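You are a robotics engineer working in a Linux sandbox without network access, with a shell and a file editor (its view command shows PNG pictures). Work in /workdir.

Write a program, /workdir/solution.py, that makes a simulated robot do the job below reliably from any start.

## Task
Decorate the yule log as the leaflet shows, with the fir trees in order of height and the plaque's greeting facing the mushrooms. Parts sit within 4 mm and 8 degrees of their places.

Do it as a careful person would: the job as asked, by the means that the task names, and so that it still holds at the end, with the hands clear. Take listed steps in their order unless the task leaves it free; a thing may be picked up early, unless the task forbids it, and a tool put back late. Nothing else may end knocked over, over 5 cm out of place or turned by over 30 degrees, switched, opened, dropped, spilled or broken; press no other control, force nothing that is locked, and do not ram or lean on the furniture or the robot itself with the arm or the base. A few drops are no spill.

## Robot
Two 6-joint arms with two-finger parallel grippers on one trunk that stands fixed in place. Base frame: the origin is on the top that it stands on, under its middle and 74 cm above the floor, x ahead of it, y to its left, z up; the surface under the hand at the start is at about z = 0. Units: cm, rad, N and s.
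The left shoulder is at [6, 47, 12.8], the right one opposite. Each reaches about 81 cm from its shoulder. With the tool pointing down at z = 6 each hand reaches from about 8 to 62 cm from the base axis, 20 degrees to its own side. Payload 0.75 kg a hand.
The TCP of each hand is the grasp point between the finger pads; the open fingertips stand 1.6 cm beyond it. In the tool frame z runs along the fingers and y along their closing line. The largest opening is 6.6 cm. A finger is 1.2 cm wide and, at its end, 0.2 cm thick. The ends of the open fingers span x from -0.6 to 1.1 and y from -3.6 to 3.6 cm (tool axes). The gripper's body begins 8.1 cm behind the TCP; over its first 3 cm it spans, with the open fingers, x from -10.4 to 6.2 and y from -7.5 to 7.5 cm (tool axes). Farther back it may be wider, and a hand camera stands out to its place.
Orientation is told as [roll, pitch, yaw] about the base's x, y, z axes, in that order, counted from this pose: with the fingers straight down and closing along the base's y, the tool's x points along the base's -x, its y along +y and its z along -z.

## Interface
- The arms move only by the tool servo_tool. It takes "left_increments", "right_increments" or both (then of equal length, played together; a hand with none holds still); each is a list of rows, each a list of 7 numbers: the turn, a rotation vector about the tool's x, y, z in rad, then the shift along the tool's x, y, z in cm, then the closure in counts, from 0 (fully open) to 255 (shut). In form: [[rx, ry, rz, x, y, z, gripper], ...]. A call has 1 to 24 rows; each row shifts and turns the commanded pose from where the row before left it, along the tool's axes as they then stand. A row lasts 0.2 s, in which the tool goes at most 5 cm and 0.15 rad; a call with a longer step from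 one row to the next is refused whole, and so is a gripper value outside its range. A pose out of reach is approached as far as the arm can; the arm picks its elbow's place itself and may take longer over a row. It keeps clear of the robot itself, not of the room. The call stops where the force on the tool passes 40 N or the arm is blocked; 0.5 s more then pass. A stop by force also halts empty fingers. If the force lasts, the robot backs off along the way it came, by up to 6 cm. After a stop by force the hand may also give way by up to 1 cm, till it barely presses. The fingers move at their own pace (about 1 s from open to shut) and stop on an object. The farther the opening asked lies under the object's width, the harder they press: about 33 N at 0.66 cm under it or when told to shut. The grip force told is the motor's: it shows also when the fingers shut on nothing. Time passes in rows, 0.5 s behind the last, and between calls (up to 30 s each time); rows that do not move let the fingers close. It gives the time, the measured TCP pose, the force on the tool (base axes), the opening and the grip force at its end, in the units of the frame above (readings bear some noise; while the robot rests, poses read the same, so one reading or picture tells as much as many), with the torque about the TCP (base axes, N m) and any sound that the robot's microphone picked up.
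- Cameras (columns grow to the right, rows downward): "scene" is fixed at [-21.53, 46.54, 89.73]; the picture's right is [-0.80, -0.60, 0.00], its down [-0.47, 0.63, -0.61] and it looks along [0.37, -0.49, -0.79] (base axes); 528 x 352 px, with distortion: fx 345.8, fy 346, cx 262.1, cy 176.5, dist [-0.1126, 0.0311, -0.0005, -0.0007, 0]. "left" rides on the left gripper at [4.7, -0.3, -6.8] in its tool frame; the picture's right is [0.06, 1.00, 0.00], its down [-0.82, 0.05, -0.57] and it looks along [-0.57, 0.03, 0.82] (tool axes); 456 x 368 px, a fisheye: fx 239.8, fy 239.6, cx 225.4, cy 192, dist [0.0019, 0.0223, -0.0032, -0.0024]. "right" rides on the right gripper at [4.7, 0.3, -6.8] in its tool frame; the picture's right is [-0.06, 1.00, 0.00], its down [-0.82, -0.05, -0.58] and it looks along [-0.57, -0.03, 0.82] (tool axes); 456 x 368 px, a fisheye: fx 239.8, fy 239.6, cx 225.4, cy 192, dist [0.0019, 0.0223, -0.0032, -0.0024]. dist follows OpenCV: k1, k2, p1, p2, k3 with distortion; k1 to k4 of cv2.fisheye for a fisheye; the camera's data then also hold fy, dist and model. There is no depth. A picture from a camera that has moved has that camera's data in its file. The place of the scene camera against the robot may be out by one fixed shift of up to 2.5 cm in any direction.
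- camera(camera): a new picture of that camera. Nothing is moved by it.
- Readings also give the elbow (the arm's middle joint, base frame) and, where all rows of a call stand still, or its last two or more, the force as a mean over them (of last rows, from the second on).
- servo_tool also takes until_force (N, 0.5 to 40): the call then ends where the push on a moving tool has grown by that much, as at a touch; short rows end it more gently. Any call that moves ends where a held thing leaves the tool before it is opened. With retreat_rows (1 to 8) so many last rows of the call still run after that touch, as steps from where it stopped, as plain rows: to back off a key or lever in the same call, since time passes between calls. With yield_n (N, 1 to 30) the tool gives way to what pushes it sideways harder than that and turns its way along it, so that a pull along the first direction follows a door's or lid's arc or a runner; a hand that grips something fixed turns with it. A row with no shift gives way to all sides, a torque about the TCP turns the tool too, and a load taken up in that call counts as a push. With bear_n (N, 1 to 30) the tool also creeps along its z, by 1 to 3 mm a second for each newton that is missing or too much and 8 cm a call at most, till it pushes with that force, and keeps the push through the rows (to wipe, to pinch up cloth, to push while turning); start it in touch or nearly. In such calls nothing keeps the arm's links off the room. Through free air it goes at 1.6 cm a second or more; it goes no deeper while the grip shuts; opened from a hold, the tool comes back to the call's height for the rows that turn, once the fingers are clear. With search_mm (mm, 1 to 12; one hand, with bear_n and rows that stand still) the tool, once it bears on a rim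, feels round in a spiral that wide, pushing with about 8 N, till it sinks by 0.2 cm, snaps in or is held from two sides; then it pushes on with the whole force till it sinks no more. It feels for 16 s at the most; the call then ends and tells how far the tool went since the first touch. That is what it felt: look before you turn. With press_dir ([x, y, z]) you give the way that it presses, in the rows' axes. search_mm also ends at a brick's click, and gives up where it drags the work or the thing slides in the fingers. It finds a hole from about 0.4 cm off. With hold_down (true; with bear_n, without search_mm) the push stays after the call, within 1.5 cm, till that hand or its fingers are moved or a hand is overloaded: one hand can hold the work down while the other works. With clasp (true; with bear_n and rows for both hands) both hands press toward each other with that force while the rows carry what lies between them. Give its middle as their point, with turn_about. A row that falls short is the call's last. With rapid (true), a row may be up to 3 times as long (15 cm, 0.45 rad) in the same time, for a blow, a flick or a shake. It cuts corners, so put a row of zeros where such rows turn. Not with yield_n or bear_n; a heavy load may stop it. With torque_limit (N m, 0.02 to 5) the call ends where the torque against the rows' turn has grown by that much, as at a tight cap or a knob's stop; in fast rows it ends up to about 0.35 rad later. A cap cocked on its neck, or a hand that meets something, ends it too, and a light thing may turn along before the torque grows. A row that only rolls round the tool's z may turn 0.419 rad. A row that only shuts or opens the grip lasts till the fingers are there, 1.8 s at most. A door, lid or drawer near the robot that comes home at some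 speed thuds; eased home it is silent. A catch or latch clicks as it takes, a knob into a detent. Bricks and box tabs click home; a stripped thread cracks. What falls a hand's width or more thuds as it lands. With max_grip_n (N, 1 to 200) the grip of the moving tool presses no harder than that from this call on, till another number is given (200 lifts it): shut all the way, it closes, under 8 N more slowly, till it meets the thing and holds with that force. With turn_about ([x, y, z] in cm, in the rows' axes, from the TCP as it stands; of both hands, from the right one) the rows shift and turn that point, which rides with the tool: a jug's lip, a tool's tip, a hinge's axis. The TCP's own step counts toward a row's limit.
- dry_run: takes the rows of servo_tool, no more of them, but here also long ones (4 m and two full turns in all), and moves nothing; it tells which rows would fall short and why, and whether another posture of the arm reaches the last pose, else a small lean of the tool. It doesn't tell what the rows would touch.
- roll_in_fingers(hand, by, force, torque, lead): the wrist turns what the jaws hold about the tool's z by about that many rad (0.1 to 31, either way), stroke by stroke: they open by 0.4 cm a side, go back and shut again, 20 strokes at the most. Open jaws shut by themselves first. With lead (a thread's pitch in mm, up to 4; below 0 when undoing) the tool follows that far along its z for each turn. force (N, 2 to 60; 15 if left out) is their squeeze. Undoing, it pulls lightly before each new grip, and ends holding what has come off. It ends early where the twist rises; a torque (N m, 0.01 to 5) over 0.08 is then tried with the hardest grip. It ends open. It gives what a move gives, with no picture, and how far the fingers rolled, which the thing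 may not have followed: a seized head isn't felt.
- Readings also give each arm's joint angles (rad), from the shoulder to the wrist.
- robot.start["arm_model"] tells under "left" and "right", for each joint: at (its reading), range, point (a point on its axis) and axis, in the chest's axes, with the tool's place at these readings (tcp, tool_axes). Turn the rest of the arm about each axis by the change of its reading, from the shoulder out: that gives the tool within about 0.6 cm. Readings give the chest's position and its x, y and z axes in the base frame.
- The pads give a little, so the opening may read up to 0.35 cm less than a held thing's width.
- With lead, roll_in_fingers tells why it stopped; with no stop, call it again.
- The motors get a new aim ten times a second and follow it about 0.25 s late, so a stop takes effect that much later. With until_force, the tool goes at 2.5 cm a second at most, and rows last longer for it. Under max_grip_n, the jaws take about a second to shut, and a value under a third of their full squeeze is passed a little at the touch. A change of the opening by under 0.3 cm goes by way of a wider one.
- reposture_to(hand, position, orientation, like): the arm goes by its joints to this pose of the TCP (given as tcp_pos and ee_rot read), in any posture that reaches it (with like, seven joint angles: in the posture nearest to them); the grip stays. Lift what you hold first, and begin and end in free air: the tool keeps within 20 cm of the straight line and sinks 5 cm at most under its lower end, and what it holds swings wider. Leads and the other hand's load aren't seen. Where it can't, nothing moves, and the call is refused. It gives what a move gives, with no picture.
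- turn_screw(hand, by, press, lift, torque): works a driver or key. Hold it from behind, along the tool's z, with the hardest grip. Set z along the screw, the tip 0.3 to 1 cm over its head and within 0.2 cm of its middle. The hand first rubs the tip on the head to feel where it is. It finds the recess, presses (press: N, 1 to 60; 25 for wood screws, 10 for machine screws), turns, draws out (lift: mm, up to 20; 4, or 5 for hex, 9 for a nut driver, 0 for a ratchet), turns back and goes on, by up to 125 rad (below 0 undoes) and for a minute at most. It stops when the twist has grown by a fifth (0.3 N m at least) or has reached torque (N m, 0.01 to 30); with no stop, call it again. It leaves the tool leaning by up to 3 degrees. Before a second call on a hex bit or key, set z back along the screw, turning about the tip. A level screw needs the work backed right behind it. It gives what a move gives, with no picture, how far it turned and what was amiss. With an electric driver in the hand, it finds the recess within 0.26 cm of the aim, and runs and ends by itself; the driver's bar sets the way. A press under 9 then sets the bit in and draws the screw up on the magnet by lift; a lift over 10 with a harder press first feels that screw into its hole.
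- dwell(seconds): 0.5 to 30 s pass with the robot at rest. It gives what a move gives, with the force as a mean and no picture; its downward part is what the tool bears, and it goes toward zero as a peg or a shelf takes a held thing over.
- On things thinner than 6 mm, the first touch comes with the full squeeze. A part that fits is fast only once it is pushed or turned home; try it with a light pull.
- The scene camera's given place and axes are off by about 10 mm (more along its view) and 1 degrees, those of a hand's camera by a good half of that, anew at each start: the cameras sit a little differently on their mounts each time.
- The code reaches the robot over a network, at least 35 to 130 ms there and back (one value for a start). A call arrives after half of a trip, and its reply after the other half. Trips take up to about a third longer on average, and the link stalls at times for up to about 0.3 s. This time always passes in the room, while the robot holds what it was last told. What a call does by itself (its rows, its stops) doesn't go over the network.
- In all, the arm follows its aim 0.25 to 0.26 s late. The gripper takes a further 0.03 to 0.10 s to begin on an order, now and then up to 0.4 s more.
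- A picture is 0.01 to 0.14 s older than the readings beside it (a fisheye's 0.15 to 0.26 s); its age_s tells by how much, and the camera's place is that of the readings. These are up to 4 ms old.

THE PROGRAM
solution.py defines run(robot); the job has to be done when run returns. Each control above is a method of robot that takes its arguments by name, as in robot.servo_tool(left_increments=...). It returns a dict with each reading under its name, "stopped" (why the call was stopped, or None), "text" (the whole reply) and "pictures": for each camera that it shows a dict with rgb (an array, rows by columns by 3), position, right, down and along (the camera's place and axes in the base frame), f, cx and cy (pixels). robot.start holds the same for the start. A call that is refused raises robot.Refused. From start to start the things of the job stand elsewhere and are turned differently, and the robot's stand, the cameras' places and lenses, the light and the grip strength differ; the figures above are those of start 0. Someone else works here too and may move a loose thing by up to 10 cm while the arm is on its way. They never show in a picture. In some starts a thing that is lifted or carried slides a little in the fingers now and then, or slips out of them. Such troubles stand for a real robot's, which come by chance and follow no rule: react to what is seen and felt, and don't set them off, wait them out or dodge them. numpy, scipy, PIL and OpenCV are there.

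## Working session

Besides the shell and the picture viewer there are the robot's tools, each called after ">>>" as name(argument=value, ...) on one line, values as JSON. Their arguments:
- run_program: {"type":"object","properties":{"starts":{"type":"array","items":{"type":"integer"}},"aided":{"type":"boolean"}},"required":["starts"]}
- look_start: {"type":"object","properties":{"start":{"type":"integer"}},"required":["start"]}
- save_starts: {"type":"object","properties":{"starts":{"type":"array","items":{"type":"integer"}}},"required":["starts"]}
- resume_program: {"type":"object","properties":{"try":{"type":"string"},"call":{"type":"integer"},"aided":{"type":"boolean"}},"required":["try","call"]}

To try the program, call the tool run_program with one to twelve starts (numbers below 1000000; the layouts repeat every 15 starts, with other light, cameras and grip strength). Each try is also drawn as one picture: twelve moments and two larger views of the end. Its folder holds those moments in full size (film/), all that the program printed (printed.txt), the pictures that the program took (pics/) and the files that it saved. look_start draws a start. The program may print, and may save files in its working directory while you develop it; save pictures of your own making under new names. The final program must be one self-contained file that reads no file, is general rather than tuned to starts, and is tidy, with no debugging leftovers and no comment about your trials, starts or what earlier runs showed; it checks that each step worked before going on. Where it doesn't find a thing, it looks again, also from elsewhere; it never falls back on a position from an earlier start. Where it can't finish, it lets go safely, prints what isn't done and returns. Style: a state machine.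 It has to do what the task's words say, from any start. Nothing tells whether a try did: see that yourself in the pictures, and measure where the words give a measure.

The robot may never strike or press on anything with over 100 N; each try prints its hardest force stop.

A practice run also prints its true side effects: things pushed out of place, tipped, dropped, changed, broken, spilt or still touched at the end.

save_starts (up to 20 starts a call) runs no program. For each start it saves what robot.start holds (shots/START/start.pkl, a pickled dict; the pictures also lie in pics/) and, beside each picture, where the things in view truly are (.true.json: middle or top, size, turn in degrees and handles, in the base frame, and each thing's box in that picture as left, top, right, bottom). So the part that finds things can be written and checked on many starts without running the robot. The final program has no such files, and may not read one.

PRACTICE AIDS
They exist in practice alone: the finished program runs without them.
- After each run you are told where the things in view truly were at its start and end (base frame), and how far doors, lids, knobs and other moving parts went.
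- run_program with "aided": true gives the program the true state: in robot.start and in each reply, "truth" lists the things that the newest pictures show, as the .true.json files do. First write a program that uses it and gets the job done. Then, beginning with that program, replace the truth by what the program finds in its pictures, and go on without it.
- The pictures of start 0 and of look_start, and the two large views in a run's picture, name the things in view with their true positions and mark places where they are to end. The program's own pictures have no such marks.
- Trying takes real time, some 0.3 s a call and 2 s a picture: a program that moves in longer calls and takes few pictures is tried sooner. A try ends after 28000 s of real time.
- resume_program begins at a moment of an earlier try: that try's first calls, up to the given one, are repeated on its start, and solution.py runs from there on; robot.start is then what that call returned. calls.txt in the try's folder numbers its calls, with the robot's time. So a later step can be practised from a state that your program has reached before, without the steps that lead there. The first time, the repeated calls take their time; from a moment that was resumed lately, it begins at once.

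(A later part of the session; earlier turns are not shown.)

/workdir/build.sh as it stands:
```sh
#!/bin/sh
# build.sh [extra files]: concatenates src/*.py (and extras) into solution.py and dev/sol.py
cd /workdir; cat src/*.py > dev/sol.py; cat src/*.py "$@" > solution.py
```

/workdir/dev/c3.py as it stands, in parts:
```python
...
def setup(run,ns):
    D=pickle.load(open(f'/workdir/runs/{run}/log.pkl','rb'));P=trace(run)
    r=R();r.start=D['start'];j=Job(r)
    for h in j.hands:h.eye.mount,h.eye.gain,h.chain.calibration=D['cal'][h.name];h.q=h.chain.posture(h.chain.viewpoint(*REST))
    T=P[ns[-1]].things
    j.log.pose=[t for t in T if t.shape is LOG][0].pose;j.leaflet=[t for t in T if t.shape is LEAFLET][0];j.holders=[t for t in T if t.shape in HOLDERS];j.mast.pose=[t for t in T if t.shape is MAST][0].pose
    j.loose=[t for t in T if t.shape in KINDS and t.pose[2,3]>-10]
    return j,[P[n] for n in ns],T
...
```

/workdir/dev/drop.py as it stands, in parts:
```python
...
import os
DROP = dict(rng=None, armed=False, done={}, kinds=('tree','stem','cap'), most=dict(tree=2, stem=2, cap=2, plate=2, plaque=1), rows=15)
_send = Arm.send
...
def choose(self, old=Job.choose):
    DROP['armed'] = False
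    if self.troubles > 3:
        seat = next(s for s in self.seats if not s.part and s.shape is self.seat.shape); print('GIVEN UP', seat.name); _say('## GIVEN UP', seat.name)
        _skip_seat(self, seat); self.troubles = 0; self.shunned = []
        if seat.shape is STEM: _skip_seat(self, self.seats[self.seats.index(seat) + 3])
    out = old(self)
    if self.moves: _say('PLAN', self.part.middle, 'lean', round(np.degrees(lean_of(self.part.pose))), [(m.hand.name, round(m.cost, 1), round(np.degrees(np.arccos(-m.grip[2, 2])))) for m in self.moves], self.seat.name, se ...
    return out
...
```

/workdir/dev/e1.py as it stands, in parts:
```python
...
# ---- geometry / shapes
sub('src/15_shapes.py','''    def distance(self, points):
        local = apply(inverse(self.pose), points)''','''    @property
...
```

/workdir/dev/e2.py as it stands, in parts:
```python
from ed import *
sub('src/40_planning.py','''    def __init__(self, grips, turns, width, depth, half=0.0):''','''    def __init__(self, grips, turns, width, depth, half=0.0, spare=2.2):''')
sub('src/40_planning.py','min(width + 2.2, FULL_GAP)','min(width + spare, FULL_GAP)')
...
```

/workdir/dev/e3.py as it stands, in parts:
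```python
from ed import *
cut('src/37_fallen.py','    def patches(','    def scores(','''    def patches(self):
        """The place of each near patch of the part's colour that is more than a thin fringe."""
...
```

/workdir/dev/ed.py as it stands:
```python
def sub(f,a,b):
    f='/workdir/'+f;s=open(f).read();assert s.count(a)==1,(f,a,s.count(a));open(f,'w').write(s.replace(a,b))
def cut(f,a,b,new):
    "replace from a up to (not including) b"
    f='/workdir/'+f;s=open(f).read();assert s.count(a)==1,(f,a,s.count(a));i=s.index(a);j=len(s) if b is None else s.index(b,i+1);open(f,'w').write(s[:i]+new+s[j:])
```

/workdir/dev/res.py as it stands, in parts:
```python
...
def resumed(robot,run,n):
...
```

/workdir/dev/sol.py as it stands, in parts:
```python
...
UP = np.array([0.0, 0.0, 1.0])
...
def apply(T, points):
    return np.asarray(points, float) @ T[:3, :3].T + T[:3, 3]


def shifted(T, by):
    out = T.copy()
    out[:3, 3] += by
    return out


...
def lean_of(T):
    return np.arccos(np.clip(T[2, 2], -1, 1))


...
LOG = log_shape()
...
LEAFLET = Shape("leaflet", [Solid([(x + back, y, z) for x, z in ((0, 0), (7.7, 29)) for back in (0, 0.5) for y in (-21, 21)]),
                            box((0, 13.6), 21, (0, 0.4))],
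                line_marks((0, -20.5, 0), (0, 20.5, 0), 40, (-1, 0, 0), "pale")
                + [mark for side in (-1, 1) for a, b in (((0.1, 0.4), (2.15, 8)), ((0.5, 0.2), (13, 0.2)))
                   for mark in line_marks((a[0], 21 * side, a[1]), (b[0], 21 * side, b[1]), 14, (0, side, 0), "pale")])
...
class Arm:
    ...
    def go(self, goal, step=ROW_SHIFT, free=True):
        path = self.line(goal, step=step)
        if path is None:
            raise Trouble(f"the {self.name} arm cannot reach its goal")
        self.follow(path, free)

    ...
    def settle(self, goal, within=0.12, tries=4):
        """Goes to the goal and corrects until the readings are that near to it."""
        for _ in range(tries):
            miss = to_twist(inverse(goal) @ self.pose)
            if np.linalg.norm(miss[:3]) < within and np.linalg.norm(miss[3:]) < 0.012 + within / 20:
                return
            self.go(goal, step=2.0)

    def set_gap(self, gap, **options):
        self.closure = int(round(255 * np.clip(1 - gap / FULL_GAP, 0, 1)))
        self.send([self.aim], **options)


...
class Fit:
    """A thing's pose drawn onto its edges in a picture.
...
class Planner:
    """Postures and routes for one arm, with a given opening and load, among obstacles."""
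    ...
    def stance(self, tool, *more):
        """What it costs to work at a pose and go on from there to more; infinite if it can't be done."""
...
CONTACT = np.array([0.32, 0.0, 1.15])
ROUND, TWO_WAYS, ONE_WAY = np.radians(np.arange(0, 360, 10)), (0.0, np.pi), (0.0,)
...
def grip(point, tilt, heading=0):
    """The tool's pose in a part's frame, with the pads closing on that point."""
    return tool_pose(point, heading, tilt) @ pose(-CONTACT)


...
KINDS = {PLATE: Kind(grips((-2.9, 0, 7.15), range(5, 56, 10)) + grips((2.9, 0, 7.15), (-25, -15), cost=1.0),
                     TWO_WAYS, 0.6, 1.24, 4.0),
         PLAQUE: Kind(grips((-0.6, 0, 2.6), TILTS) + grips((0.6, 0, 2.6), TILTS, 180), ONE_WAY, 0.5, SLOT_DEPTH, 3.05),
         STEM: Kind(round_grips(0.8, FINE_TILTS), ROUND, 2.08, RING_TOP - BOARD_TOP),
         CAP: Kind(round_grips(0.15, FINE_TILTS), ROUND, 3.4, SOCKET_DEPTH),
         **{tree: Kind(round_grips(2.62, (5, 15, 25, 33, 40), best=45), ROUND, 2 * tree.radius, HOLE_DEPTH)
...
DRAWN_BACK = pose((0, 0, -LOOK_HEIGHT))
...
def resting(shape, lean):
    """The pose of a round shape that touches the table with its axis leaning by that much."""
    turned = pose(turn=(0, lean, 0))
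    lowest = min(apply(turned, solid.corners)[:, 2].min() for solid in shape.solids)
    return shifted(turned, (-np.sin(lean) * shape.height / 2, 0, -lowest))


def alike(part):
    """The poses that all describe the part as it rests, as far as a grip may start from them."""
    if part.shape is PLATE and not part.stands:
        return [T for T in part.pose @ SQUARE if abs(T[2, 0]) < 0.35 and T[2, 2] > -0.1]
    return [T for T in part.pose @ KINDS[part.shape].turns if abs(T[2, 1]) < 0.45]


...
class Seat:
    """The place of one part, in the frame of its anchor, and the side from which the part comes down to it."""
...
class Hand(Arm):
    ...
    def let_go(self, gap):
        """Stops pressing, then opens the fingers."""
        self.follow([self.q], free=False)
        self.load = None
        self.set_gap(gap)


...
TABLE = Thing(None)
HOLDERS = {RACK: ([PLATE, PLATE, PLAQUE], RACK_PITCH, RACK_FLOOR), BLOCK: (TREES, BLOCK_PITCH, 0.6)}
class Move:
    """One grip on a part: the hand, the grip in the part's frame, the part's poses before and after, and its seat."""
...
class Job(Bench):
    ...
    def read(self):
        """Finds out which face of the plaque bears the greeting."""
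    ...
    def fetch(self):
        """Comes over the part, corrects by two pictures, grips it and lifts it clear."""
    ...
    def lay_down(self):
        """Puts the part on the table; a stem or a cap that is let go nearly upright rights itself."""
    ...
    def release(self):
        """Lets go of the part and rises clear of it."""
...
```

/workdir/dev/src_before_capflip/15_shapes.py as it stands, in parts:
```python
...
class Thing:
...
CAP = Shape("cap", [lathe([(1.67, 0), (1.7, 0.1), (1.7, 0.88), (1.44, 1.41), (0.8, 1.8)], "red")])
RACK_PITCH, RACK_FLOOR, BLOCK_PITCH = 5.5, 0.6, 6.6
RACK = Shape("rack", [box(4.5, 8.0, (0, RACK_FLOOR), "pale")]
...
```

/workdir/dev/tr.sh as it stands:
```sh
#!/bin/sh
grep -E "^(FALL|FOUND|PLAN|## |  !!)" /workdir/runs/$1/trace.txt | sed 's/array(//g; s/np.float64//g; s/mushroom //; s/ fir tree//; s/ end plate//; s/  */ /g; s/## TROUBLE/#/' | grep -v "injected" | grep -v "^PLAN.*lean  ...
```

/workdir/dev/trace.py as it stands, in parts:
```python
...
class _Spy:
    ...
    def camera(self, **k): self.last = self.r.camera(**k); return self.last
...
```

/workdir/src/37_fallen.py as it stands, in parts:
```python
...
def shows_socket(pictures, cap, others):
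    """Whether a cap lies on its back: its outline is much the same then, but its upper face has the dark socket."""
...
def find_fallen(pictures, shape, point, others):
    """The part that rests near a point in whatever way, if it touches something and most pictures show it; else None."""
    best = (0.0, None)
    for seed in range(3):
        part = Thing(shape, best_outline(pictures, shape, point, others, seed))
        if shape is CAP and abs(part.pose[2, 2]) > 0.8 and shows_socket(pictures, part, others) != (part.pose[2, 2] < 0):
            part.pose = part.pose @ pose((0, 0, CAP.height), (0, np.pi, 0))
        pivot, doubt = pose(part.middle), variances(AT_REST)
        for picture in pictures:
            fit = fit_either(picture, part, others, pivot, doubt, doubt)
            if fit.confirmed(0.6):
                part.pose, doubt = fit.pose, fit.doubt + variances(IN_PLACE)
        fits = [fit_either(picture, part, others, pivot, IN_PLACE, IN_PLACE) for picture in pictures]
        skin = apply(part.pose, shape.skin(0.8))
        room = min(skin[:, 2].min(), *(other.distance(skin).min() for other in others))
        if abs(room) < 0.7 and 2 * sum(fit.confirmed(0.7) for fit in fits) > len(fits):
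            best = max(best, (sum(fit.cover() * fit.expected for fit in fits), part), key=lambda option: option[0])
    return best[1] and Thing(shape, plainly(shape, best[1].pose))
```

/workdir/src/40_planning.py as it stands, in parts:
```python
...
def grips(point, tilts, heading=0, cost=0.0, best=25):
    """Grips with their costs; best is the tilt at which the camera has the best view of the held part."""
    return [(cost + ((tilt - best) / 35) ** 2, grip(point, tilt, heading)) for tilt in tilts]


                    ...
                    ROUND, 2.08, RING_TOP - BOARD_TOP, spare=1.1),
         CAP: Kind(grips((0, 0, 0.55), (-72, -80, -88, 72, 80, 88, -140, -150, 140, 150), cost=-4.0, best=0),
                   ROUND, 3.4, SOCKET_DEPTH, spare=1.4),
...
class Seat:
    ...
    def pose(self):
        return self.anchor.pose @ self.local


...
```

```bash
cd /workdir/dev; python - <<'E'
from ed import *
cut('src/37_fallen.py','''        if shape is CAP and abs(part.pose[2, 2]) > 0.8''','''        pivot, doubt = pose(part.middle)''','''        if shape is CAP and abs(part.pose[2, 2]) > 0.75:
            part.pose = pose(apply(part.pose, CAP_RIM), (0, np.pi * shows_socket(pictures, part, others), 0)) @ pose(-CAP_RIM)
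''')
sub('src/40_planning.py','''grips((0, 0, 0.55), (-72''','''grips(CAP_RIM, (-72''')
sub('src/15_shapes.py','''RACK_PITCH, RACK_FLOOR, BLOCK_PITCH =''','''CAP_RIM = 0.5 * UP
RACK_PITCH, RACK_FLOOR, BLOCK_PITCH =''')
E
cd ..; ./build.sh; cd dev; cat > c5.py <<'E'
exec(open('c3.py').read().split('for run,ns,pt in')[0])
for run,ns,pt in (('038_start2',(111,112,113),(10.24,-25.5,1.5)),('038_start2',(126,127,128),(11.27,-15.67,1.5)),('038_start2',(147,148,149),(11.27,-15.67,1.5)),('038_start6',(123,124,125),(0,-23.7,1.5)),('038_start6',(111,112,113),(9.43,-7.81,1.5)),('038_start10',(112,113,114),(3,-25.5,1)),('038_start9',(123,124,125),(13,-30.7,1))):
    j,P,T=setup(run,ns);part=find_fallen(P,CAP,np.array(pt),T)
    print(run,part and (part.middle,np.degrees(lean_of(part.pose)).round()))
    if part:
        for p in P:
            f=[Fit(p,Thing(CAP,shifted(part.pose,dz*UP)),(.3,.3,.01,.01,.01,.01),(4,3,2),T,pose(part.middle)) for dz in (-.6,-.3,0,.3)]
            print('   ',[(x.matched,x.expected,x.twist[:2]) for x in f])
E
python c5.py
```

```text
038_start2 (array([ 11.  , -25.38,   1.5 ]), np.float64(120.0))
    [(23, 25, array([0.38, 0.13])), (22, 26, array([0.21, 0.03])), (25, 28, array([ 0.04, -0.07])), (19, 28, array([-0.12, -0.14]))]
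    [(20, 27, array([-0.38,  0.11])), (22, 26, array([-0.26,  0.08])), (21, 27, array([-0.07,  0.04])), (23, 28, array([0.1 , 0.01]))]
    [(26, 26, array([ 0.11, -0.39])), (27, 27, array([ 0.07, -0.2 ])), (24, 26, array([0.04, 0.  ])), (24, 27, array([0.01, 0.22]))]
038_start2 (array([ 11.22, -15.72,   1.71]), np.float64(0.0))
    [(17, 19, array([0.27, 0.17])), (21, 22, array([0.14, 0.01])), (36, 37, array([-0.02, -0.12])), (31, 37, array([-0.15, -0.21]))]
    [(19, 19, array([-0.52,  0.14])), (18, 19, array([-0.31,  0.06])), (32, 33, array([-0.1 , -0.01])), (28, 33, array([ 0.09, -0.04]))]
    [(20, 20, array([ 0.07, -0.48])), (21, 21, array([ 0.04, -0.24])), (28, 28, array([ 0.  , -0.01])), (26, 27, array([-0.01,  0.17]))]
038_start2 (array([ 11.2 , -15.74,   1.69]), np.float64(0.0))
    [(19, 19, array([-0.24,  0.32])), (20, 20, array([-0.14,  0.13])), (28, 28, array([-0.03, -0.08])), (32, 37, array([ 0.02, -0.19]))]
    [(17, 18, array([-0.43, -0.26])), (17, 18, array([-0.26, -0.11])), (22, 23, array([-0.06,  0.01])), (20, 24, array([0.15, 0.1 ]))]
    [(7, 19, array([0.22, 0.01])), (17, 20, array([ 0.26, -0.01])), (25, 29, array([ 0.01, -0.01])), (34, 37, array([-0.15, -0.01]))]
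038_start6 (array([ -0.03, -23.85,   1.23]), np.float64(177.0))
    [(24, 26, array([ 0.25, -0.02])), (24, 27, array([ 0.2 , -0.04])), (25, 27, array([ 0.16, -0.05])), (25, 27, array([ 0.11, -0.07]))]
    [(20, 23, array([-0.24,  0.21])), (19, 23, array([-0.08,  0.22])), (18, 23, array([0.1 , 0.25])), (19, 24, array([0.24, 0.23]))]
    [(21, 23, array([-0.04, -0.32])), (19, 23, array([-0.03, -0.16])), (19, 24, array([-0.02, -0.  ])), (18, 24, array([-0.02,  0.16]))]
038_start6 (array([ 9.69, -7.91,  2.13]), np.float64(0.0))
    [(21, 29, array([0.45, 0.02])), (33, 34, array([ 0.28, -0.09])), (30, 35, array([ 0.13, -0.2 ])), (31, 36, array([-0.07, -0.28]))]
    [(18, 18, array([-0.35,  0.36])), (31, 32, array([-0.13,  0.28])), (30, 33, array([0.09, 0.2 ])), (29, 35, array([0.27, 0.13]))]
    [(26, 26, array([ 0.18, -0.46])), (31, 32, array([ 0.08, -0.26])), (29, 34, array([-0.02, -0.04])), (29, 35, array([-0.12,  0.14]))]
038_start10 (array([  2.94, -25.8 ,   1.19]), np.float64(177.0))
    [(23, 28, array([0.11, 0.02])), (25, 28, array([ 0.07, -0.03])), (26, 28, array([ 0.04, -0.07])), (25, 29, array([ 0.02, -0.12]))]
    [(19, 25, array([-0.3 ,  0.15])), (20, 25, array([-0.19,  0.14])), (21, 25, array([0.  , 0.09])), (20, 26, array([0.18, 0.08]))]
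    [(23, 26, array([-0.02, -0.28])), (21, 26, array([-0.01, -0.16])), (21, 27, array([ 0.  , -0.02])), (23, 27, array([-0.  ,  0.07]))]
038_start9 (array([ 12.73, -30.42,   1.11]), np.float64(178.0))
    [(23, 26, array([ 0.38, -0.18])), (25, 27, array([ 0.3 , -0.18])), (26, 27, array([ 0.21, -0.17])), (25, 28, array([ 0.11, -0.16]))]
    [(19, 26, array([-0.11,  0.01])), (23, 27, array([-0.02,  0.03])), (22, 27, array([0.06, 0.04])), (22, 27, array([0.12, 0.07]))]
    [(20, 24, array([-0.  , -0.32])), (18, 24, array([ 0.  , -0.16])), (22, 24, array([-0.04, -0.02])), (21, 25, array([-0.05,  0.17]))]
```

```bash
cd /workdir; sed -i "s/kinds=('tree','stem','cap'), most=dict(tree=2, stem=2, cap=2/kinds=('stem','cap'), most=dict(tree=2, stem=0, cap=3/; s/if self.troubles > 3:/if self.troubles > 5:/" dev/drop.py; ./build.sh dev/trace.py dev/drop.py
```

```text
(no output)
```

>>> run_program(starts=[2,6,9,10,12,14], aided=true)

```text
start 2: the program ran to its end; ended at 738 s after 329 calls; force stops 0; side effects: none; picture: runs/039_start2/film.png
truly, at the start (base frame, cm): chocolate end plate middle [17.2, 30.7, 4.6], turned -84.0 degrees; chocolate end plate middle [17.8, 25.2, 4.6], turned -84.0 degrees; greeting plaque middle [18.5, 19.7, 2.7], turned 6.0 degrees; tall fir tree middle [25.6, -36.2, 4.8], turned 69.0 degrees; medium fir tree middle [23.3, -42.3, 4.3], turned 69.0 degrees; small fir tree middle [28.0, -30.0, 3.9], turned 69.0 degrees; mushroom stem middle [1.1, 22.3, 1.7], turned 116.0 degrees; mushroom cap middle [11.6, -22.5, 0.9], turned 89.0 degrees; mushroom stem middle [4.9, 28.8, 1.7], turned 110.0 degrees; mushroom cap middle [10.2, -31.1, 0.9], turned 109.0 degrees; mushroom stem middle [1.7, 11.7, 1.7], turned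 85.0 degrees; mushroom cap middle [4.2, -31.7, 0.9], turned 69.0 degrees; yule log leaflet middle [36.8, 0.6, 14.5], turned -91.0 degrees; yule log middle [16.5, -2.2, 3.8], turned -90.0 degrees; chocolate rack middle [17.8, 25.2, 0.9], turned -84.0 degrees; tree block middle [25.6, -36.2, 1.5], turned -111.0 degrees
truly, at the end (base frame, cm): chocolate end plate middle [17.2, 30.7, 4.6], turned -84.0 degrees; chocolate end plate middle [17.8, 25.2, 4.6], turned -84.0 degrees; greeting plaque middle [18.5, 19.7, 2.7], turned 6.0 degrees; tall fir tree middle [25.6, -36.2, 4.8], turned 69.0 degrees; medium fir tree middle [23.3, -42.3, 4.3], turned 69.0 degrees; small fir tree middle [28.0, -30.0, 3.9], turned 69.0 degrees; mushroom stem middle [11.6, 6.3, 2.5], turned -103.0 degrees; mushroom cap middle [11.2, 0.2, 4.3], turned -131.0 degrees; mushroom stem middle [11.2, 0.2, 2.5], turned -138.0 degrees; mushroom cap middle [11.5, -10.7, 4.3], turned -143.0 degrees; mushroom stem middle [11.6, -10.7, 2.5], turned -121.0 degrees; mushroom cap middle [11.6, 6.4, 4.3], turned 35.0 degrees; tree block middle [25.6, -36.2, 1.5], turned -111.0 degrees; chocolate rack middle [17.8, 25.2, 0.9], turned -84.0 degrees; yule log middle [16.5, -2.2, 3.8], turned -90.0 degrees; yule log leaflet middle [36.8, 0.6, 14.5], turned -91.0 degrees
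fetch right stem the stem is not where it was
carry middle cap injected slip
carry right cap injected slip
carry left cap injected slip
The yule log is decorated.

start 6: the program ran to its end; ended at 1435 s after 503 calls; force stops 0; side effects: yl cap1 on the floor; picture: runs/039_start6/film.png
truly, at the start (base frame, cm): chocolate end plate middle [29.2, 37.7, 4.6], turned -59.0 degrees; chocolate end plate middle [32.0, 33.0, 4.6], turned -59.0 degrees; greeting plaque middle [34.8, 28.2, 2.7], turned 31.0 degrees; tall fir tree middle [20.0, -31.4, 4.8], turned 83.0 degrees; medium fir tree middle [19.2, -38.0, 4.3], turned 83.0 degrees; small fir tree middle [20.8, -24.9, 3.9], turned 83.0 degrees; mushroom stem middle [17.8, 29.9, 1.7], turned 65.0 degrees; mushroom cap middle [3.6, -13.4, 0.9], turned 72.0 degrees; mushroom stem middle [0.9, 32.1, 1.7], turned 96.0 degrees; mushroom cap middle [5.9, -23.8, 0.9], turned 127.0 degrees; mushroom stem middle [1.9, 20.0, 1.7], turned 119.0 degrees; mushroom cap middle [-0.3, -31.3, 0.9], turned 122.0 degrees; yule log leaflet middle [32.9, 0.5, 14.5], turned -90.0 degrees; chocolate rack middle [32.0, 33.0, 0.9], turned -59.0 degrees; yule log middle [16.5, 2.8, 3.8], turned -90.0 degrees; tree block middle [20.0, -31.4, 1.5], turned -97.0 degrees
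truly, at the end (base frame, cm): chocolate end plate middle [29.2, 37.7, 4.6], turned -59.0 degrees; chocolate end plate middle [32.0, 33.0, 4.6], turned -59.0 degrees; tall fir tree middle [20.0, -31.4, 4.8], turned 83.0 degrees; medium fir tree middle [19.2, -38.0, 4.3], turned 83.0 degrees; small fir tree middle [20.8, -24.9, 3.9], turned 83.0 degrees; mushroom stem middle [11.6, -5.8, 2.5], turned 82.0 degrees; mushroom cap middle [11.6, -5.9, 4.3], turned 22.0 degrees; mushroom stem middle [11.5, 11.2, 2.5], turned -43.0 degrees; mushroom stem middle [11.2, 5.2, 2.5], turned -110.0 degrees; mushroom cap middle [2.6, -18.9, 0.9], turned -141.0 degrees; tree block middle [20.0, -31.4, 1.5], turned -97.0 degrees; chocolate rack middle [32.0, 33.0, 0.9], turned -59.0 degrees; yule log middle [16.5, 2.7, 3.8], turned -90.0 degrees; yule log leaflet middle [32.9, 0.5, 14.5], turned -90.0 degrees
carry left cap injected slip
fetch cap the cap is not where it was
fetch cap the cap is not where it was
GIVEN UP left cap
fetch cap the cap is not where it was
carry middle cap injected slip
fetch cap the cap is not where it was
fetch cap the cap is not where it was
GIVEN UP middle cap
carry right cap injected slip
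The yule log is decorated.

start 9: the program ran to its end; ended at 787 s after 339 calls; force stops 0; side effects: none; picture: runs/039_start9/film.png
truly, at the start (base frame, cm): chocolate end plate middle [28.7, 30.7, 4.6], turned -69.0 degrees; chocolate end plate middle [30.7, 25.6, 4.6], turned -69.0 degrees; greeting plaque middle [32.6, 20.5, 2.7], turned 21.0 degrees; tall fir tree middle [21.6, -31.7, 4.8], turned 92.0 degrees; medium fir tree middle [21.8, -38.3, 4.3], turned 92.0 degrees; small fir tree middle [21.4, -25.1, 3.9], turned 92.0 degrees; mushroom stem middle [0.3, 32.1, 1.7], turned 94.0 degrees; mushroom cap middle [2.0, -19.2, 0.9], turned 87.0 degrees; mushroom stem middle [15.7, 23.4, 1.7], turned 85.0 degrees; mushroom cap middle [10.3, -33.0, 0.9], turned 121.0 degrees; mushroom stem middle [3.0, 19.6, 1.7], turned 96.0 degrees; mushroom cap middle [0.4, -29.8, 0.9], turned 112.0 degrees; yule log leaflet middle [34.3, -9.8, 14.5], turned -87.0 degrees; chocolate rack middle [30.7, 25.6, 0.9], turned -69.0 degrees; tree block middle [21.6, -31.7, 1.5], turned -88.0 degrees; yule log middle [16.5, -2.2, 3.8], turned -90.0 degrees
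truly, at the end (base frame, cm): chocolate end plate middle [28.7, 30.7, 4.6], turned -69.0 degrees; chocolate end plate middle [30.7, 25.6, 4.6], turned -69.0 degrees; greeting plaque middle [32.6, 20.5, 2.7], turned 21.0 degrees; tall fir tree middle [21.6, -31.7, 4.8], turned 92.0 degrees; medium fir tree middle [21.8, -38.3, 4.3], turned 92.0 degrees; small fir tree middle [21.4, -25.1, 3.9], turned 92.0 degrees; mushroom stem middle [11.5, -10.7, 2.5], turned 4.0 degrees; mushroom cap middle [11.6, 6.4, 4.3], turned -134.0 degrees; mushroom stem middle [11.2, 0.3, 2.5], turned 135.0 degrees; mushroom cap middle [11.5, -10.6, 4.3], turned 177.0 degrees; mushroom stem middle [11.6, 6.3, 2.5], turned 135.0 degrees; mushroom cap middle [11.3, 0.4, 4.3], turned -37.0 degrees; tree block middle [21.6, -31.7, 1.5], turned -88.0 degrees; chocolate rack middle [30.7, 25.6, 0.9], turned -69.0 degrees; yule log leaflet middle [34.3, -9.8, 14.5], turned -87.0 degrees; yule log middle [16.5, -2.3, 3.8], turned -90.0 degrees
fetch left stem the stem is not where it was
carry right cap injected slip
carry right cap injected slip
carry right cap injected slip
The yule log is decorated.

start 10: the program ran to its end; ended at 744 s after 313 calls; force stops 0; side effects: none; picture: runs/039_start10/film.png
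truly, at the start (base frame, cm): chocolate end plate middle [16.1, 32.0, 4.6], turned -90.0 degrees; chocolate end plate middle [16.1, 26.5, 4.6], turned -90.0 degrees; greeting plaque middle [16.2, 21.0, 2.7], turned 0.0 degrees; tall fir tree middle [19.9, -32.5, 4.8], turned 90.0 degrees; medium fir tree middle [19.8, -39.1, 4.3], turned 90.0 degrees; small fir tree middle [19.9, -25.9, 3.9], turned 90.0 degrees; mushroom stem middle [5.8, 31.3, 1.7], turned 111.0 degrees; mushroom cap middle [2.1, -17.8, 0.9], turned 110.0 degrees; mushroom stem middle [1.1, 18.9, 1.7], turned 78.0 degrees; mushroom cap middle [2.4, -30.3, 0.9], turned 60.0 degrees; mushroom stem middle [2.0, 8.3, 1.7], turned 123.0 degrees; mushroom cap middle [11.1, -34.8, 0.9], turned 94.0 degrees; yule log leaflet middle [35.4, 1.6, 14.5], turned -90.0 degrees; yule log middle [16.5, -2.2, 3.8], turned -90.0 degrees; tree block middle [19.9, -32.5, 1.5], turned -90.0 degrees; chocolate rack middle [16.1, 26.5, 0.9], turned -90.0 degrees
truly, at the end (base frame, cm): chocolate end plate middle [16.1, 32.0, 4.6], turned -90.0 degrees; chocolate end plate middle [16.1, 26.5, 4.6], turned -90.0 degrees; greeting plaque middle [16.2, 21.0, 2.7], turned 0.0 degrees; tall fir tree middle [19.9, -32.5, 4.8], turned 90.0 degrees; medium fir tree middle [19.8, -39.1, 4.3], turned 90.0 degrees; small fir tree middle [19.9, -25.9, 3.9], turned 90.0 degrees; mushroom stem middle [11.6, -10.9, 2.5], turned 43.0 degrees; mushroom cap middle [11.6, -10.9, 4.3], turned 155.0 degrees; mushroom stem middle [11.2, 0.2, 2.5], turned 179.0 degrees; mushroom cap middle [11.2, 0.2, 4.3], turned 44.0 degrees; mushroom stem middle [11.5, 6.2, 2.5], turned 164.0 degrees; mushroom cap middle [11.5, 6.3, 4.3], turned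 -155.0 degrees; tree block middle [19.9, -32.5, 1.5], turned -90.0 degrees; chocolate rack middle [16.1, 26.5, 0.9], turned -90.0 degrees; yule log middle [16.5, -2.3, 3.8], turned -90.0 degrees; yule log leaflet middle [35.4, 1.6, 14.5], turned -90.0 degrees
carry middle cap injected slip
carry right cap injected slip
carry right cap injected slip
The yule log is decorated.

start 12: the program ran to its end; ended at 710 s after 310 calls; force stops 0; side effects: none; picture: runs/039_start12/film.png
truly, at the start (base frame, cm): chocolate end plate middle [20.5, 30.8, 4.6], turned -111.0 degrees; chocolate end plate middle [18.6, 25.6, 4.6], turned -111.0 degrees; greeting plaque middle [16.7, 20.5, 2.7], turned -21.0 degrees; tall fir tree middle [22.9, -35.9, 4.8], turned 83.0 degrees; medium fir tree middle [22.1, -42.5, 4.3], turned 83.0 degrees; small fir tree middle [23.7, -29.4, 3.9], turned 83.0 degrees; mushroom stem middle [0.9, 32.6, 1.7], turned 66.0 degrees; mushroom cap middle [4.2, -19.8, 0.9], turned 72.0 degrees; mushroom stem middle [1.0, 19.4, 1.7], turned 99.0 degrees; mushroom cap middle [3.1, -33.2, 0.9], turned 76.0 degrees; mushroom stem middle [-0.4, 13.7, 1.7], turned 115.0 degrees; mushroom cap middle [11.5, -35.9, 0.9], turned 96.0 degrees; yule log leaflet middle [35.6, 3.3, 14.5], turned -86.0 degrees; yule log middle [16.5, -2.2, 3.8], turned -90.0 degrees; chocolate rack middle [18.6, 25.6, 0.9], turned -111.0 degrees; tree block middle [22.9, -35.9, 1.5], turned -97.0 degrees
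truly, at the end (base frame, cm): chocolate end plate middle [20.5, 30.8, 4.6], turned -111.0 degrees; chocolate end plate middle [18.6, 25.6, 4.6], turned -111.0 degrees; greeting plaque middle [16.7, 20.5, 2.7], turned -21.0 degrees; tall fir tree middle [22.9, -35.9, 4.8], turned 83.0 degrees; medium fir tree middle [22.1, -42.5, 4.3], turned 83.0 degrees; small fir tree middle [23.7, -29.4, 3.9], turned 83.0 degrees; mushroom stem middle [11.6, -10.7, 2.5], turned -64.0 degrees; mushroom cap middle [11.2, 0.4, 4.3], turned -97.0 degrees; mushroom stem middle [11.2, 0.3, 2.5], turned -159.0 degrees; mushroom cap middle [11.6, -10.7, 4.3], turned -117.0 degrees; mushroom stem middle [11.5, 6.3, 2.5], turned -113.0 degrees; mushroom cap middle [11.5, 6.4, 4.3], turned 25.0 degrees; tree block middle [22.9, -35.9, 1.5], turned -97.0 degrees; chocolate rack middle [18.6, 25.6, 0.9], turned -111.0 degrees; yule log leaflet middle [35.6, 3.3, 14.5], turned -86.0 degrees; yule log middle [16.5, -2.3, 3.8], turned -90.0 degrees
carry right cap injected slip
carry middle cap injected slip
carry middle cap injected slip
The yule log is decorated.

start 14: the program ran to its end; ended at 804 s after 357 calls; force stops 0; side effects: none; picture: runs/039_start14/film.png
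truly, at the start (base frame, cm): chocolate end plate middle [22.6, 33.0, 4.6], turned -58.0 degrees; chocolate end plate middle [25.6, 28.4, 4.6], turned -58.0 degrees; greeting plaque middle [28.5, 23.7, 2.7], turned 32.0 degrees; tall fir tree middle [23.1, -32.2, 4.8], turned 91.0 degrees; medium fir tree middle [23.3, -38.8, 4.3], turned 91.0 degrees; small fir tree middle [22.9, -25.6, 3.9], turned 91.0 degrees; mushroom stem middle [0.6, 22.7, 1.7], turned 83.0 degrees; mushroom cap middle [2.5, -16.4, 0.9], turned 88.0 degrees; mushroom stem middle [7.5, 27.8, 1.7], turned 115.0 degrees; mushroom cap middle [9.8, -22.9, 0.9], turned 53.0 degrees; mushroom stem middle [11.1, 20.4, 1.7], turned 96.0 degrees; mushroom cap middle [14.4, -31.6, 0.9], turned 59.0 degrees; yule log leaflet middle [36.2, -4.6, 14.5], turned -88.0 degrees; yule log middle [16.5, -2.2, 3.8], turned -90.0 degrees; tree block middle [23.1, -32.2, 1.5], turned -89.0 degrees; chocolate rack middle [25.6, 28.4, 0.9], turned -58.0 degrees
truly, at the end (base frame, cm): chocolate end plate middle [22.6, 33.0, 4.6], turned -58.0 degrees; chocolate end plate middle [25.6, 28.4, 4.6], turned -58.0 degrees; greeting plaque middle [28.5, 23.7, 2.7], turned 32.0 degrees; tall fir tree middle [23.1, -32.2, 4.8], turned 91.0 degrees; medium fir tree middle [23.3, -38.8, 4.3], turned 91.0 degrees; small fir tree middle [22.9, -25.6, 3.9], turned 91.0 degrees; mushroom cap middle [11.6, -10.6, 4.3], turned 106.0 degrees; mushroom cap middle [11.1, 0.3, 4.3], turned -149.0 degrees; mushroom cap middle [11.4, 6.4, 4.3], turned -53.0 degrees; tree block middle [23.1, -32.2, 1.5], turned -89.0 degrees; chocolate rack middle [25.6, 28.4, 0.9], turned -58.0 degrees; yule log leaflet middle [36.2, -4.6,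 14.5], turned -88.0 degrees; yule log middle [16.5, -2.2, 3.8], turned -90.0 degrees
fetch left stem the stem is not where it was
carry right cap injected slip
carry middle cap injected slip
carry right cap injected slip
The yule log is decorated.
```

```bash
cd /workdir; for s in 2 9 10 12 14; do echo "--- $s"; dev/tr.sh 039_start$s 30 | grep -v FALL; done; echo --- 6; dev/tr.sh 039_start6 50; sed -n '/FALL cap/,$p' runs/039_start6/trace.txt | grep -E "^==|  pic|^##|PLAN" | head -60 | cut -c1-170
```

```text
--- 2
# fetch right stem the stem is not where it was
--- 9
# fetch left stem the stem is not where it was
FOUND [70, 71, 72] [ 8.44 -15.79 1.5 ] ([ 8.66, -15.71, 1.72]), 0) truth ([8.7, -16.0, 1.7], 0)
--- 10
--- 12
--- 14
# fetch left stem the stem is not where it was
FOUND [58, 59, 60] [11.04 -3.78 1.5 ] ([10.83, -3.97, 1.88]), 0) truth ([11.3, -4.2, 1.7], 0)
--- 6
 !! ['heard: thud']
FALL cap row 14 at [ 12.03 -16.45 15.27] gap 0.01
FOUND [42, 43, 44] [ 4.15 -19.66 1.5 ] ([ 4.21, -20.13, 0.86]), 178) truth ([3.9, -19.8, 0.9], 180)
PLAN [ 4.21 -20.13 0.86] lean 178 [('left', (23.3), 140)] cap [ 1.21 24. 1.93]
PLAN [ 2. 24. 1.51] lean 118 [('left', (6.3), 72)] cap [ 2. 24. 0.]
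# fetch cap the cap is not where it was
FOUND [52, 53, 54] [ 3.68 23.88 1.5 ] ([ 3.81, 23.97, 1.08]), 179) truth ([3.8, 23.8, 0.9], 180)
PLAN [ 3.81 23.97 1.08] lean 179 [('right', (23.5), 140)] cap [ 29.86 -39.22 1.93]
PLAN [ 30. -40. 1.51] lean 118 [('right', (6.3), 72)] cap [ 30. -40. 0.]
# fetch cap the cap is not where it was
FOUND [62, 63, 64] [ 30.23 -40.87 1.5 ] ([ 30.2 , -41.14, 1.08]), 179) truth ([30.0, -41.4, 0.9], 180)
PLAN [ 30.2 -41.14 1.08] lean 179 [('right', (23.8), 140)] cap [ 14.75 -20.27 1.93]
## GIVEN UP left cap
PLAN [ 14. -20. 1.51] lean 118 [('right', (6.3), 72)] cap [ 14. -20. 0.]
# fetch cap the cap is not where it was
 !! ['heard: thud']
FALL cap row 12 at [10.88 0.53 10.29] gap 0.0
FOUND [75, 76, 77] [ 12.78 -19.6 1.5 ] ([ 12.66, -19.77, 1.05]), 178) truth ([12.5, -19.6, 0.9], 180)
PLAN [ 12.66 -19.77 1.05] lean 178 [('right', (23.6), 140)] cap [ 29.86 -39.22 1.93]
PLAN [ 30. -40. 1.51] lean 118 [('right', (6.3), 72)] cap [ 10. -24. 0.]
# fetch cap the cap is not where it was
FOUND [85, 86, 87] [ 30.53 -40.92 1.5 ] ([ 30.47, -41.05, 1.2 ]), 178) truth ([30.1, -41.5, 0.9], 180)
PLAN [ 30.47 -41.05 1.2 ] lean 178 [('right', (23.5), 140)] cap [ 1.39 -20.51 1.93]
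PLAN [ 2. -20. 1.51] lean 118 [('right', (6.3), 72)] cap [ 6. -24. 0.]
# fetch cap the cap is not where it was
## GIVEN UP middle cap
FALL cap row 1 at [ 7.4 -10.51 5.53] gap 0.02
## TROUBLE carry left cap injected slip
== recover left cap cpu 79 t 334.1
== choose left cap cpu 79 t 344.8
== search left cap cpu 79 t 344.8
  pic 39 right tcp [  9.95 -18.32  18.83] gap 6.6
  pic 40 right tcp [ 14.64 -17.2   19.04] gap 6.6
  pic 41 right tcp [ 11.53 -13.8   18.92] gap 6.6
  pic 42 right tcp [  1.81 -21.79  10.88] gap 6.6
  pic 43 right tcp [  7.43 -20.56  11.18] gap 6.6
  pic 44 right tcp [  2.33 -17.18  11.03] gap 6.6
== choose left cap cpu 91 t 396.1
PLAN [  4.21 -20.13   0.86] lean 178 [('left', np.float64(23.3), 140)] cap [ 1.21 24.    1.93]
== fetch cap cpu 166 t 396.1
  pic 45 left tcp [  6.23 -17.05   5.56] gap 4.83 believed [  4.21 -20.13   0.86] truth cap [3.9, -19.8, 0.9] yaw 96.0 tilt 180
  pic 46 left tcp [  5.09 -18.29   3.99] gap 4.83 believed [  4.   -20.01   0.9 ] truth cap [3.9, -19.8, 0.9] yaw 96.0 tilt 180
  pic 47 left tcp [  4.35 -19.58   2.58] gap 3.28 believed [  4.1 -20.    1. ] truth cap [3.9, -19.8, 0.9] yaw 97.0 tilt 180
== lay_down cap cpu 167 t 455.8
== release cap cpu 167 t 474.8
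== choose cap cpu 167 t 480.8
PLAN [ 2.   24.    1.51] lean 118 [('left', np.float64(6.3), 72)] cap [ 2. 24.  0.]
== fetch cap cpu 190 t 480.8
  pic 48 left tcp [ 5.73 23.68  5.89] gap 4.79 believed [ 2.   24.    1.51] truth cap [3.8, 23.8, 0.9] yaw 43.0 tilt 180
## TROUBLE fetch cap the cap is not where it was
== recover cap cpu 191 t 510.6
== choose cap cpu 191 t 526.1
== search left cap cpu 191 t 526.1
  pic 49 left tcp [ 3.36 21.74 18.81] gap 6.54
  pic 50 left tcp [ 3.31 26.32 18.88] gap 6.54
  pic 51 left tcp [-0.57 24.06 18.73] gap 6.54
  pic 52 left tcp [ 5.36 20.89 11.28] gap 6.54
  pic 53 left tcp [ 5.37 26.62 11.06] gap 6.54
  pic 54 left tcp [ 0.71 24.13 11.  ] gap 6.54
== choose left cap cpu 202 t 579.3
PLAN [ 3.81 23.97  1.08] lean 179 [('right', np.float64(23.5), 140)] cap [ 29.86 -39.22   1.93]
== fetch cap cpu 284 t 579.3
  pic 55 right tcp [ 4.87 20.46  5.92] gap 4.82 believed [ 3.81 23.97  1.08] truth cap [3.8, 23.8, 0.9] yaw 43.0 tilt 180
  pic 56 right tcp [ 4.09 22.25  4.15] gap 4.82 believed [ 3.71 24.15  1.12] truth cap [3.8, 23.8, 0.9] yaw 43.0 tilt 180
  pic 57 right tcp [ 3.91 23.5   2.35] gap 3.26 believed [ 3.84 24.05  1.25] truth cap [3.8, 23.8, 0.9] yaw 43.0 tilt 179
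== lay_down cap cpu 285 t 638.4
== release cap cpu 290 t 660.1
== choose cap cpu 290 t 666.1
PLAN [ 30.   -40.     1.51] lean 118 [('right', np.float64(6.3), 72)] cap [ 30. -40.   0.]
== fetch cap cpu 317 t 666.1
  pic 58 right tcp [ 30.94 -43.42   5.93] gap 4.76 believed [ 30.   -40.     1.51] truth cap [30.0, -41.4, 0.9] yaw 52.0 tilt 180
## TROUBLE fetch cap the cap is not where it was
== recover cap cpu 317 t 699.9
== choose cap cpu 317 t 713.9
== search left cap cpu 317 t 713.9
  pic 59 right tcp [ 31.96 -37.9   18.93] gap 6.56
  pic 60 right tcp [ 27.89 -38.24  18.89] gap 6.56
  pic 61 right tcp [ 29.75 -42.65  18.92] gap 6.56
  pic 62 right tcp [ 32.45 -38.53  11.14] gap 6.56
  pic 63 right tcp [ 27.78 -38.86  11.05] gap 6.56
  pic 64 right tcp [ 29.89 -43.92  11.15] gap 6.56
== choose left cap cpu 329 t 766.7
PLAN [ 30.2  -41.14   1.08] lean 179 [('right', np.float64(23.8), 140)] cap [ 14.75 -20.27   1.93]
== fetch cap cpu 415 t 766.7
  pic 65 right tcp [ 29.31 -44.4    5.98] gap 4.74 believed [ 30.2  -41.14   1.08] truth cap [30.0, -41.4, 0.9] yaw 52.0 tilt 180
  pic 66 right tcp [ 30.33 -42.43   4.26] gap 4.74 believed [ 30.77 -40.71   1.06] truth cap [30.0, -41.4, 0.9] yaw 52.0 tilt 180
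  pic 67 right tcp [ 30.61 -41.18   2.61] gap 3.3 believed [ 30.77 -40.7    1.11] truth cap [30.1, -41.5, 0.9] yaw 52.0 tilt 179
```

```bash
cd /workdir; cat dev/exp12.py | head -40; grep -n camera runs/039_start6/calls.txt | sed -n '45,49p'
```

```text
def run(robot):
    D,P,job,things=resumed(robot,'028_start5',28);h=job.hands[0]
    part=Thing(PLATE,P['fits'][-1][1]);g=KINDS[PLATE].grips[1][1]
    at=part.pose
    around,closing=way_to(part,part.pose,g)[2:]
    around=around@pose((0,0,-BACK))
    h.settle(around);tell(robot,h,'around',part.middle)
    h.go(shifted(around,.4*(closing[:3,3]-around[:3,3])),step=.5,free=False);tell(robot,h,'part',part.middle)
    h.set_gap(0);tell(robot,h,'shut',part.middle)
    for s in (1,):
        h.go(shifted(around,s*(closing[:3,3]-around[:3,3])),step=.5,free=False);tell(robot,h,round(s,2),part.middle)
    print('planned',Thing(PLATE,raised(at)).middle,'was',part.middle)
    h.go(shifted(h.pose,2.5*UP),step=.7);tell(robot,h,'lift',part.middle+3*UP)
    h.look()
BACK=0.65
167:167 396.2 s camera
172:172 440.5 s camera
176:176 446.4 s camera
181:181 453.4 s camera
195:195 510.6 s camera
```

```bash
cd /workdir; cat > dev/exp13.py <<'E'
def tellcap(robot,h,tag,near):
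    ts=[x for c in ('scene',h.name) for x in robot.camera(camera=c)['truth'] if 'cap' in x['name']]
    t=min(ts,key=lambda x:np.linalg.norm(np.array(x['centre'])-near));print(tag,t['centre'],t['tilt']);return t
def run(robot):
    D,P,job,things=resumed(robot,'039_start6',44);h=job.hands[1]
    job.log.pose=[t for t in things if t.shape is LOG][0].pose;job.leaflet=[t for t in things if t.shape is LEAFLET][0];job.holders=[t for t in things if t.shape in HOLDERS]
    job.loose=[t for t in things if t.shape in KINDS and t.pose[2,3]>-10]
    part=Thing(CAP,pose((4.1,-20.0,1.8),(0,np.pi,0)))
    for lean in LEANS:
        t=tellcap(robot,h,'at',part.middle)
        if t['tilt']<170: return
        part=Thing(CAP,pose(np.add(t['centre'],(.2,-.2,.9)),(0,np.pi,0)))
        best=(np.inf,)
        for rel in (-144,-140,-136,-132,-128,128,132,136,140,144):
            g=grip(CAP_RIM,rel);pl=Planner(h.chain,job.things(),4.8)
            a=min(((pl.stance(T@g,T@g@DRAWN_BACK),T) for T in alike(part)),key=lambda o:o[0])
            b=min(((pl.stance(T@g,shifted(T@g,4.5*UP)),T) for T in [pose((10,-23,0),y*UP)@resting(CAP,np.radians(lean)) for y in ROUND]),key=lambda o:o[0])
            if a[0]+b[0]<best[0]: best=(a[0]+b[0],rel,g,a[1],b[1])
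        print('lean',lean,best[:2])
        if len(best)<3: continue
        job.part=part;job.loose.append(part);job.seat=Seat('cap',CAP,TABLE,best[4]);job.moves=[Move(0,h,best[2],best[3],best[4],job.seat)]
        job.fetch();job.lay_down();tellcap(robot,h,'held',np.array([10,-23,1.5]));job.release();job.loose.remove(part)
        robot.dwell(seconds=5);t=tellcap(robot,h,'free',np.array([10,-23,1.5]));part=Thing(CAP,pose(t['centre']))
LEANS=(94,90,86,82)
E
./build.sh dev/res.py dev/exp13.py
```

```text
(no output)
```

>>> resume_program(try="039_start6", call=167, aided=true)

```text
start 6: the program ran to its end; ended at 492 s after 54 calls; force stops 0; side effects: none; picture: runs/040_start6/film.png
truly, at the start (base frame, cm): chocolate end plate middle [29.2, 37.7, 4.6], turned -59.0 degrees; chocolate end plate middle [32.0, 33.0, 4.6], turned -59.0 degrees; greeting plaque middle [34.8, 28.2, 2.7], turned 31.0 degrees; tall fir tree middle [20.0, -31.4, 4.8], turned 83.0 degrees; medium fir tree middle [19.2, -38.0, 4.3], turned 83.0 degrees; small fir tree middle [20.8, -24.9, 3.9], turned 83.0 degrees; mushroom stem middle [17.8, 29.9, 1.7], turned 65.0 degrees; mushroom cap middle [3.6, -13.4, 0.9], turned 72.0 degrees; mushroom stem middle [0.9, 32.1, 1.7], turned 96.0 degrees; mushroom cap middle [5.9, -23.8, 0.9], turned 127.0 degrees; mushroom stem middle [1.9, 20.0, 1.7], turned 119.0 degrees; mushroom cap middle [-0.3, -31.3, 0.9], turned 122.0 degrees; yule log leaflet middle [32.9, 0.5, 14.5], turned -90.0 degrees; chocolate rack middle [32.0, 33.0, 0.9], turned -59.0 degrees; yule log middle [16.5, 2.8, 3.8], turned -90.0 degrees; tree block middle [20.0, -31.4, 1.5], turned -97.0 degrees
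truly, at the end (base frame, cm): chocolate end plate middle [29.2, 37.7, 4.6], turned -59.0 degrees; chocolate end plate middle [32.0, 33.0, 4.6], turned -59.0 degrees; greeting plaque middle [34.8, 28.2, 2.7], turned 31.0 degrees; tall fir tree middle [20.0, -31.4, 4.8], turned 83.0 degrees; medium fir tree middle [19.2, -38.0, 4.3], turned 83.0 degrees; small fir tree middle [20.8, -24.9, 3.9], turned 83.0 degrees; mushroom stem middle [11.5, -5.8, 2.5], turned 86.0 degrees; mushroom cap middle [3.6, -13.4, 0.9], turned 72.0 degrees; mushroom stem middle [11.5, 11.2, 2.5], turned -43.0 degrees; mushroom cap middle [5.9, -23.8, 0.9], turned 127.0 degrees; mushroom stem middle [11.2, 5.2, 2.5], turned -110.0 degrees; mushroom cap middle [9.6, -22.7, 1.7], turned -91.0 degrees; tree block middle [20.0, -31.4, 1.5], turned -97.0 degrees; yule log middle [16.5, 2.7, 3.8], turned -90.0 degrees; chocolate rack middle [32.0, 33.0, 0.9], turned -59.0 degrees; yule log leaflet middle [32.9, 0.5, 14.5], turned -90.0 degrees
at [3.9, -19.8, 0.9] 180
lean 94 (np.float64(0.2154960858904396), 144)
held [9.5, -22.7, 1.7] 94
free [11.7, -22.9, 0.9] 180
at [11.7, -22.9, 0.9] 180
lean 90 (np.float64(0.3122638997822177), 144)
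held [9.6, -22.7, 1.7] 90
free [9.6, -22.7, 1.7] 90
at [9.6, -22.7, 1.7] 90
```

```bash
cd /workdir; python - <<'E'
s=open('dev/exp13.py').read()
a=s.index("        job.fetch();");b=s.index("LEANS=")
s=s[:a]+'''        job.fetch();job.lay_down();near=np.array([10,-23,1.5])
        for more in (0,0,-2,-4,-6,-8,-11,-14):
            if more or DONE:
                h.set_gap(0);rim=apply(h.pose,CONTACT);T=h.pose;axis=best[4][:3,1]
                h.go(shifted(T,.5*UP));G=pose(rim,axis*np.radians(more-2))@pose(-rim)@T
                h.settle(shifted(G,.5*UP));h.go(shifted(G,-.15*UP),step=.25,free=False)
            DONE.append(1)
            tellcap(robot,h,'held',near);h.let_go(4.4);robot.dwell(seconds=2);t=tellcap(robot,h,'free',near)
            if abs(t['tilt']-90)>3: return
            if len(DONE)>1: h.settle(T)
        return
DONE=[]
LEANS=(88,)
'''
open('dev/exp14.py','w').write(s)
E
./build.sh dev/res.py dev/exp14.py
```

```text
(no output)
```

>>> resume_program(try="039_start6", call=167, aided=true)

```text
start 6: the program ran to its end; ended at 439 s after 26 calls; force stops 0; side effects: none; picture: runs/041_start6/film.png
truly, at the start (base frame, cm): chocolate end plate middle [29.2, 37.7, 4.6], turned -59.0 degrees; chocolate end plate middle [32.0, 33.0, 4.6], turned -59.0 degrees; greeting plaque middle [34.8, 28.2, 2.7], turned 31.0 degrees; tall fir tree middle [20.0, -31.4, 4.8], turned 83.0 degrees; medium fir tree middle [19.2, -38.0, 4.3], turned 83.0 degrees; small fir tree middle [20.8, -24.9, 3.9], turned 83.0 degrees; mushroom stem middle [17.8, 29.9, 1.7], turned 65.0 degrees; mushroom cap middle [3.6, -13.4, 0.9], turned 72.0 degrees; mushroom stem middle [0.9, 32.1, 1.7], turned 96.0 degrees; mushroom cap middle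 [5.9, -23.8, 0.9], turned 127.0 degrees; mushroom stem middle [1.9, 20.0, 1.7], turned 119.0 degrees; mushroom cap middle [-0.3, -31.3, 0.9], turned 122.0 degrees; yule log leaflet middle [32.9, 0.5, 14.5], turned -90.0 degrees; chocolate rack middle [32.0, 33.0, 0.9], turned -59.0 degrees; yule log middle [16.5, 2.8, 3.8], turned -90.0 degrees; tree block middle [20.0, -31.4, 1.5], turned -97.0 degrees
truly, at the end (base frame, cm): chocolate end plate middle [29.2, 37.7, 4.6], turned -59.0 degrees; chocolate end plate middle [32.0, 33.0, 4.6], turned -59.0 degrees; tall fir tree middle [20.0, -31.4, 4.8], turned 83.0 degrees; medium fir tree middle [19.2, -38.0, 4.3], turned 83.0 degrees; small fir tree middle [20.8, -24.9, 3.9], turned 83.0 degrees; mushroom stem middle [11.5, -5.8, 2.5], turned 86.0 degrees; mushroom cap middle [3.6, -13.4, 0.9], turned 72.0 degrees; mushroom stem middle [11.5, 11.2, 2.5], turned -43.0 degrees; mushroom cap middle [5.9, -23.8, 0.9], turned 127.0 degrees; mushroom stem middle [11.2, 5.2, 2.5], turned -110.0 degrees; mushroom cap middle [12.4, -22.8, 0.9], turned -28.0 degrees; tree block middle [20.0, -31.4, 1.5], turned -97.0 degrees; yule log middle [16.5, 2.7, 3.8], turned -90.0 degrees; chocolate rack middle [32.0, 33.0, 0.9], turned -59.0 degrees; yule log leaflet middle [32.9, 0.5, 14.5], turned -90.0 degrees
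at [3.9, -19.8, 0.9] 180
lean 88 (np.float64(0.48665119724589156), 144)
held [9.6, -22.7, 1.7] 88
free [12.4, -22.8, 0.9] 180
```

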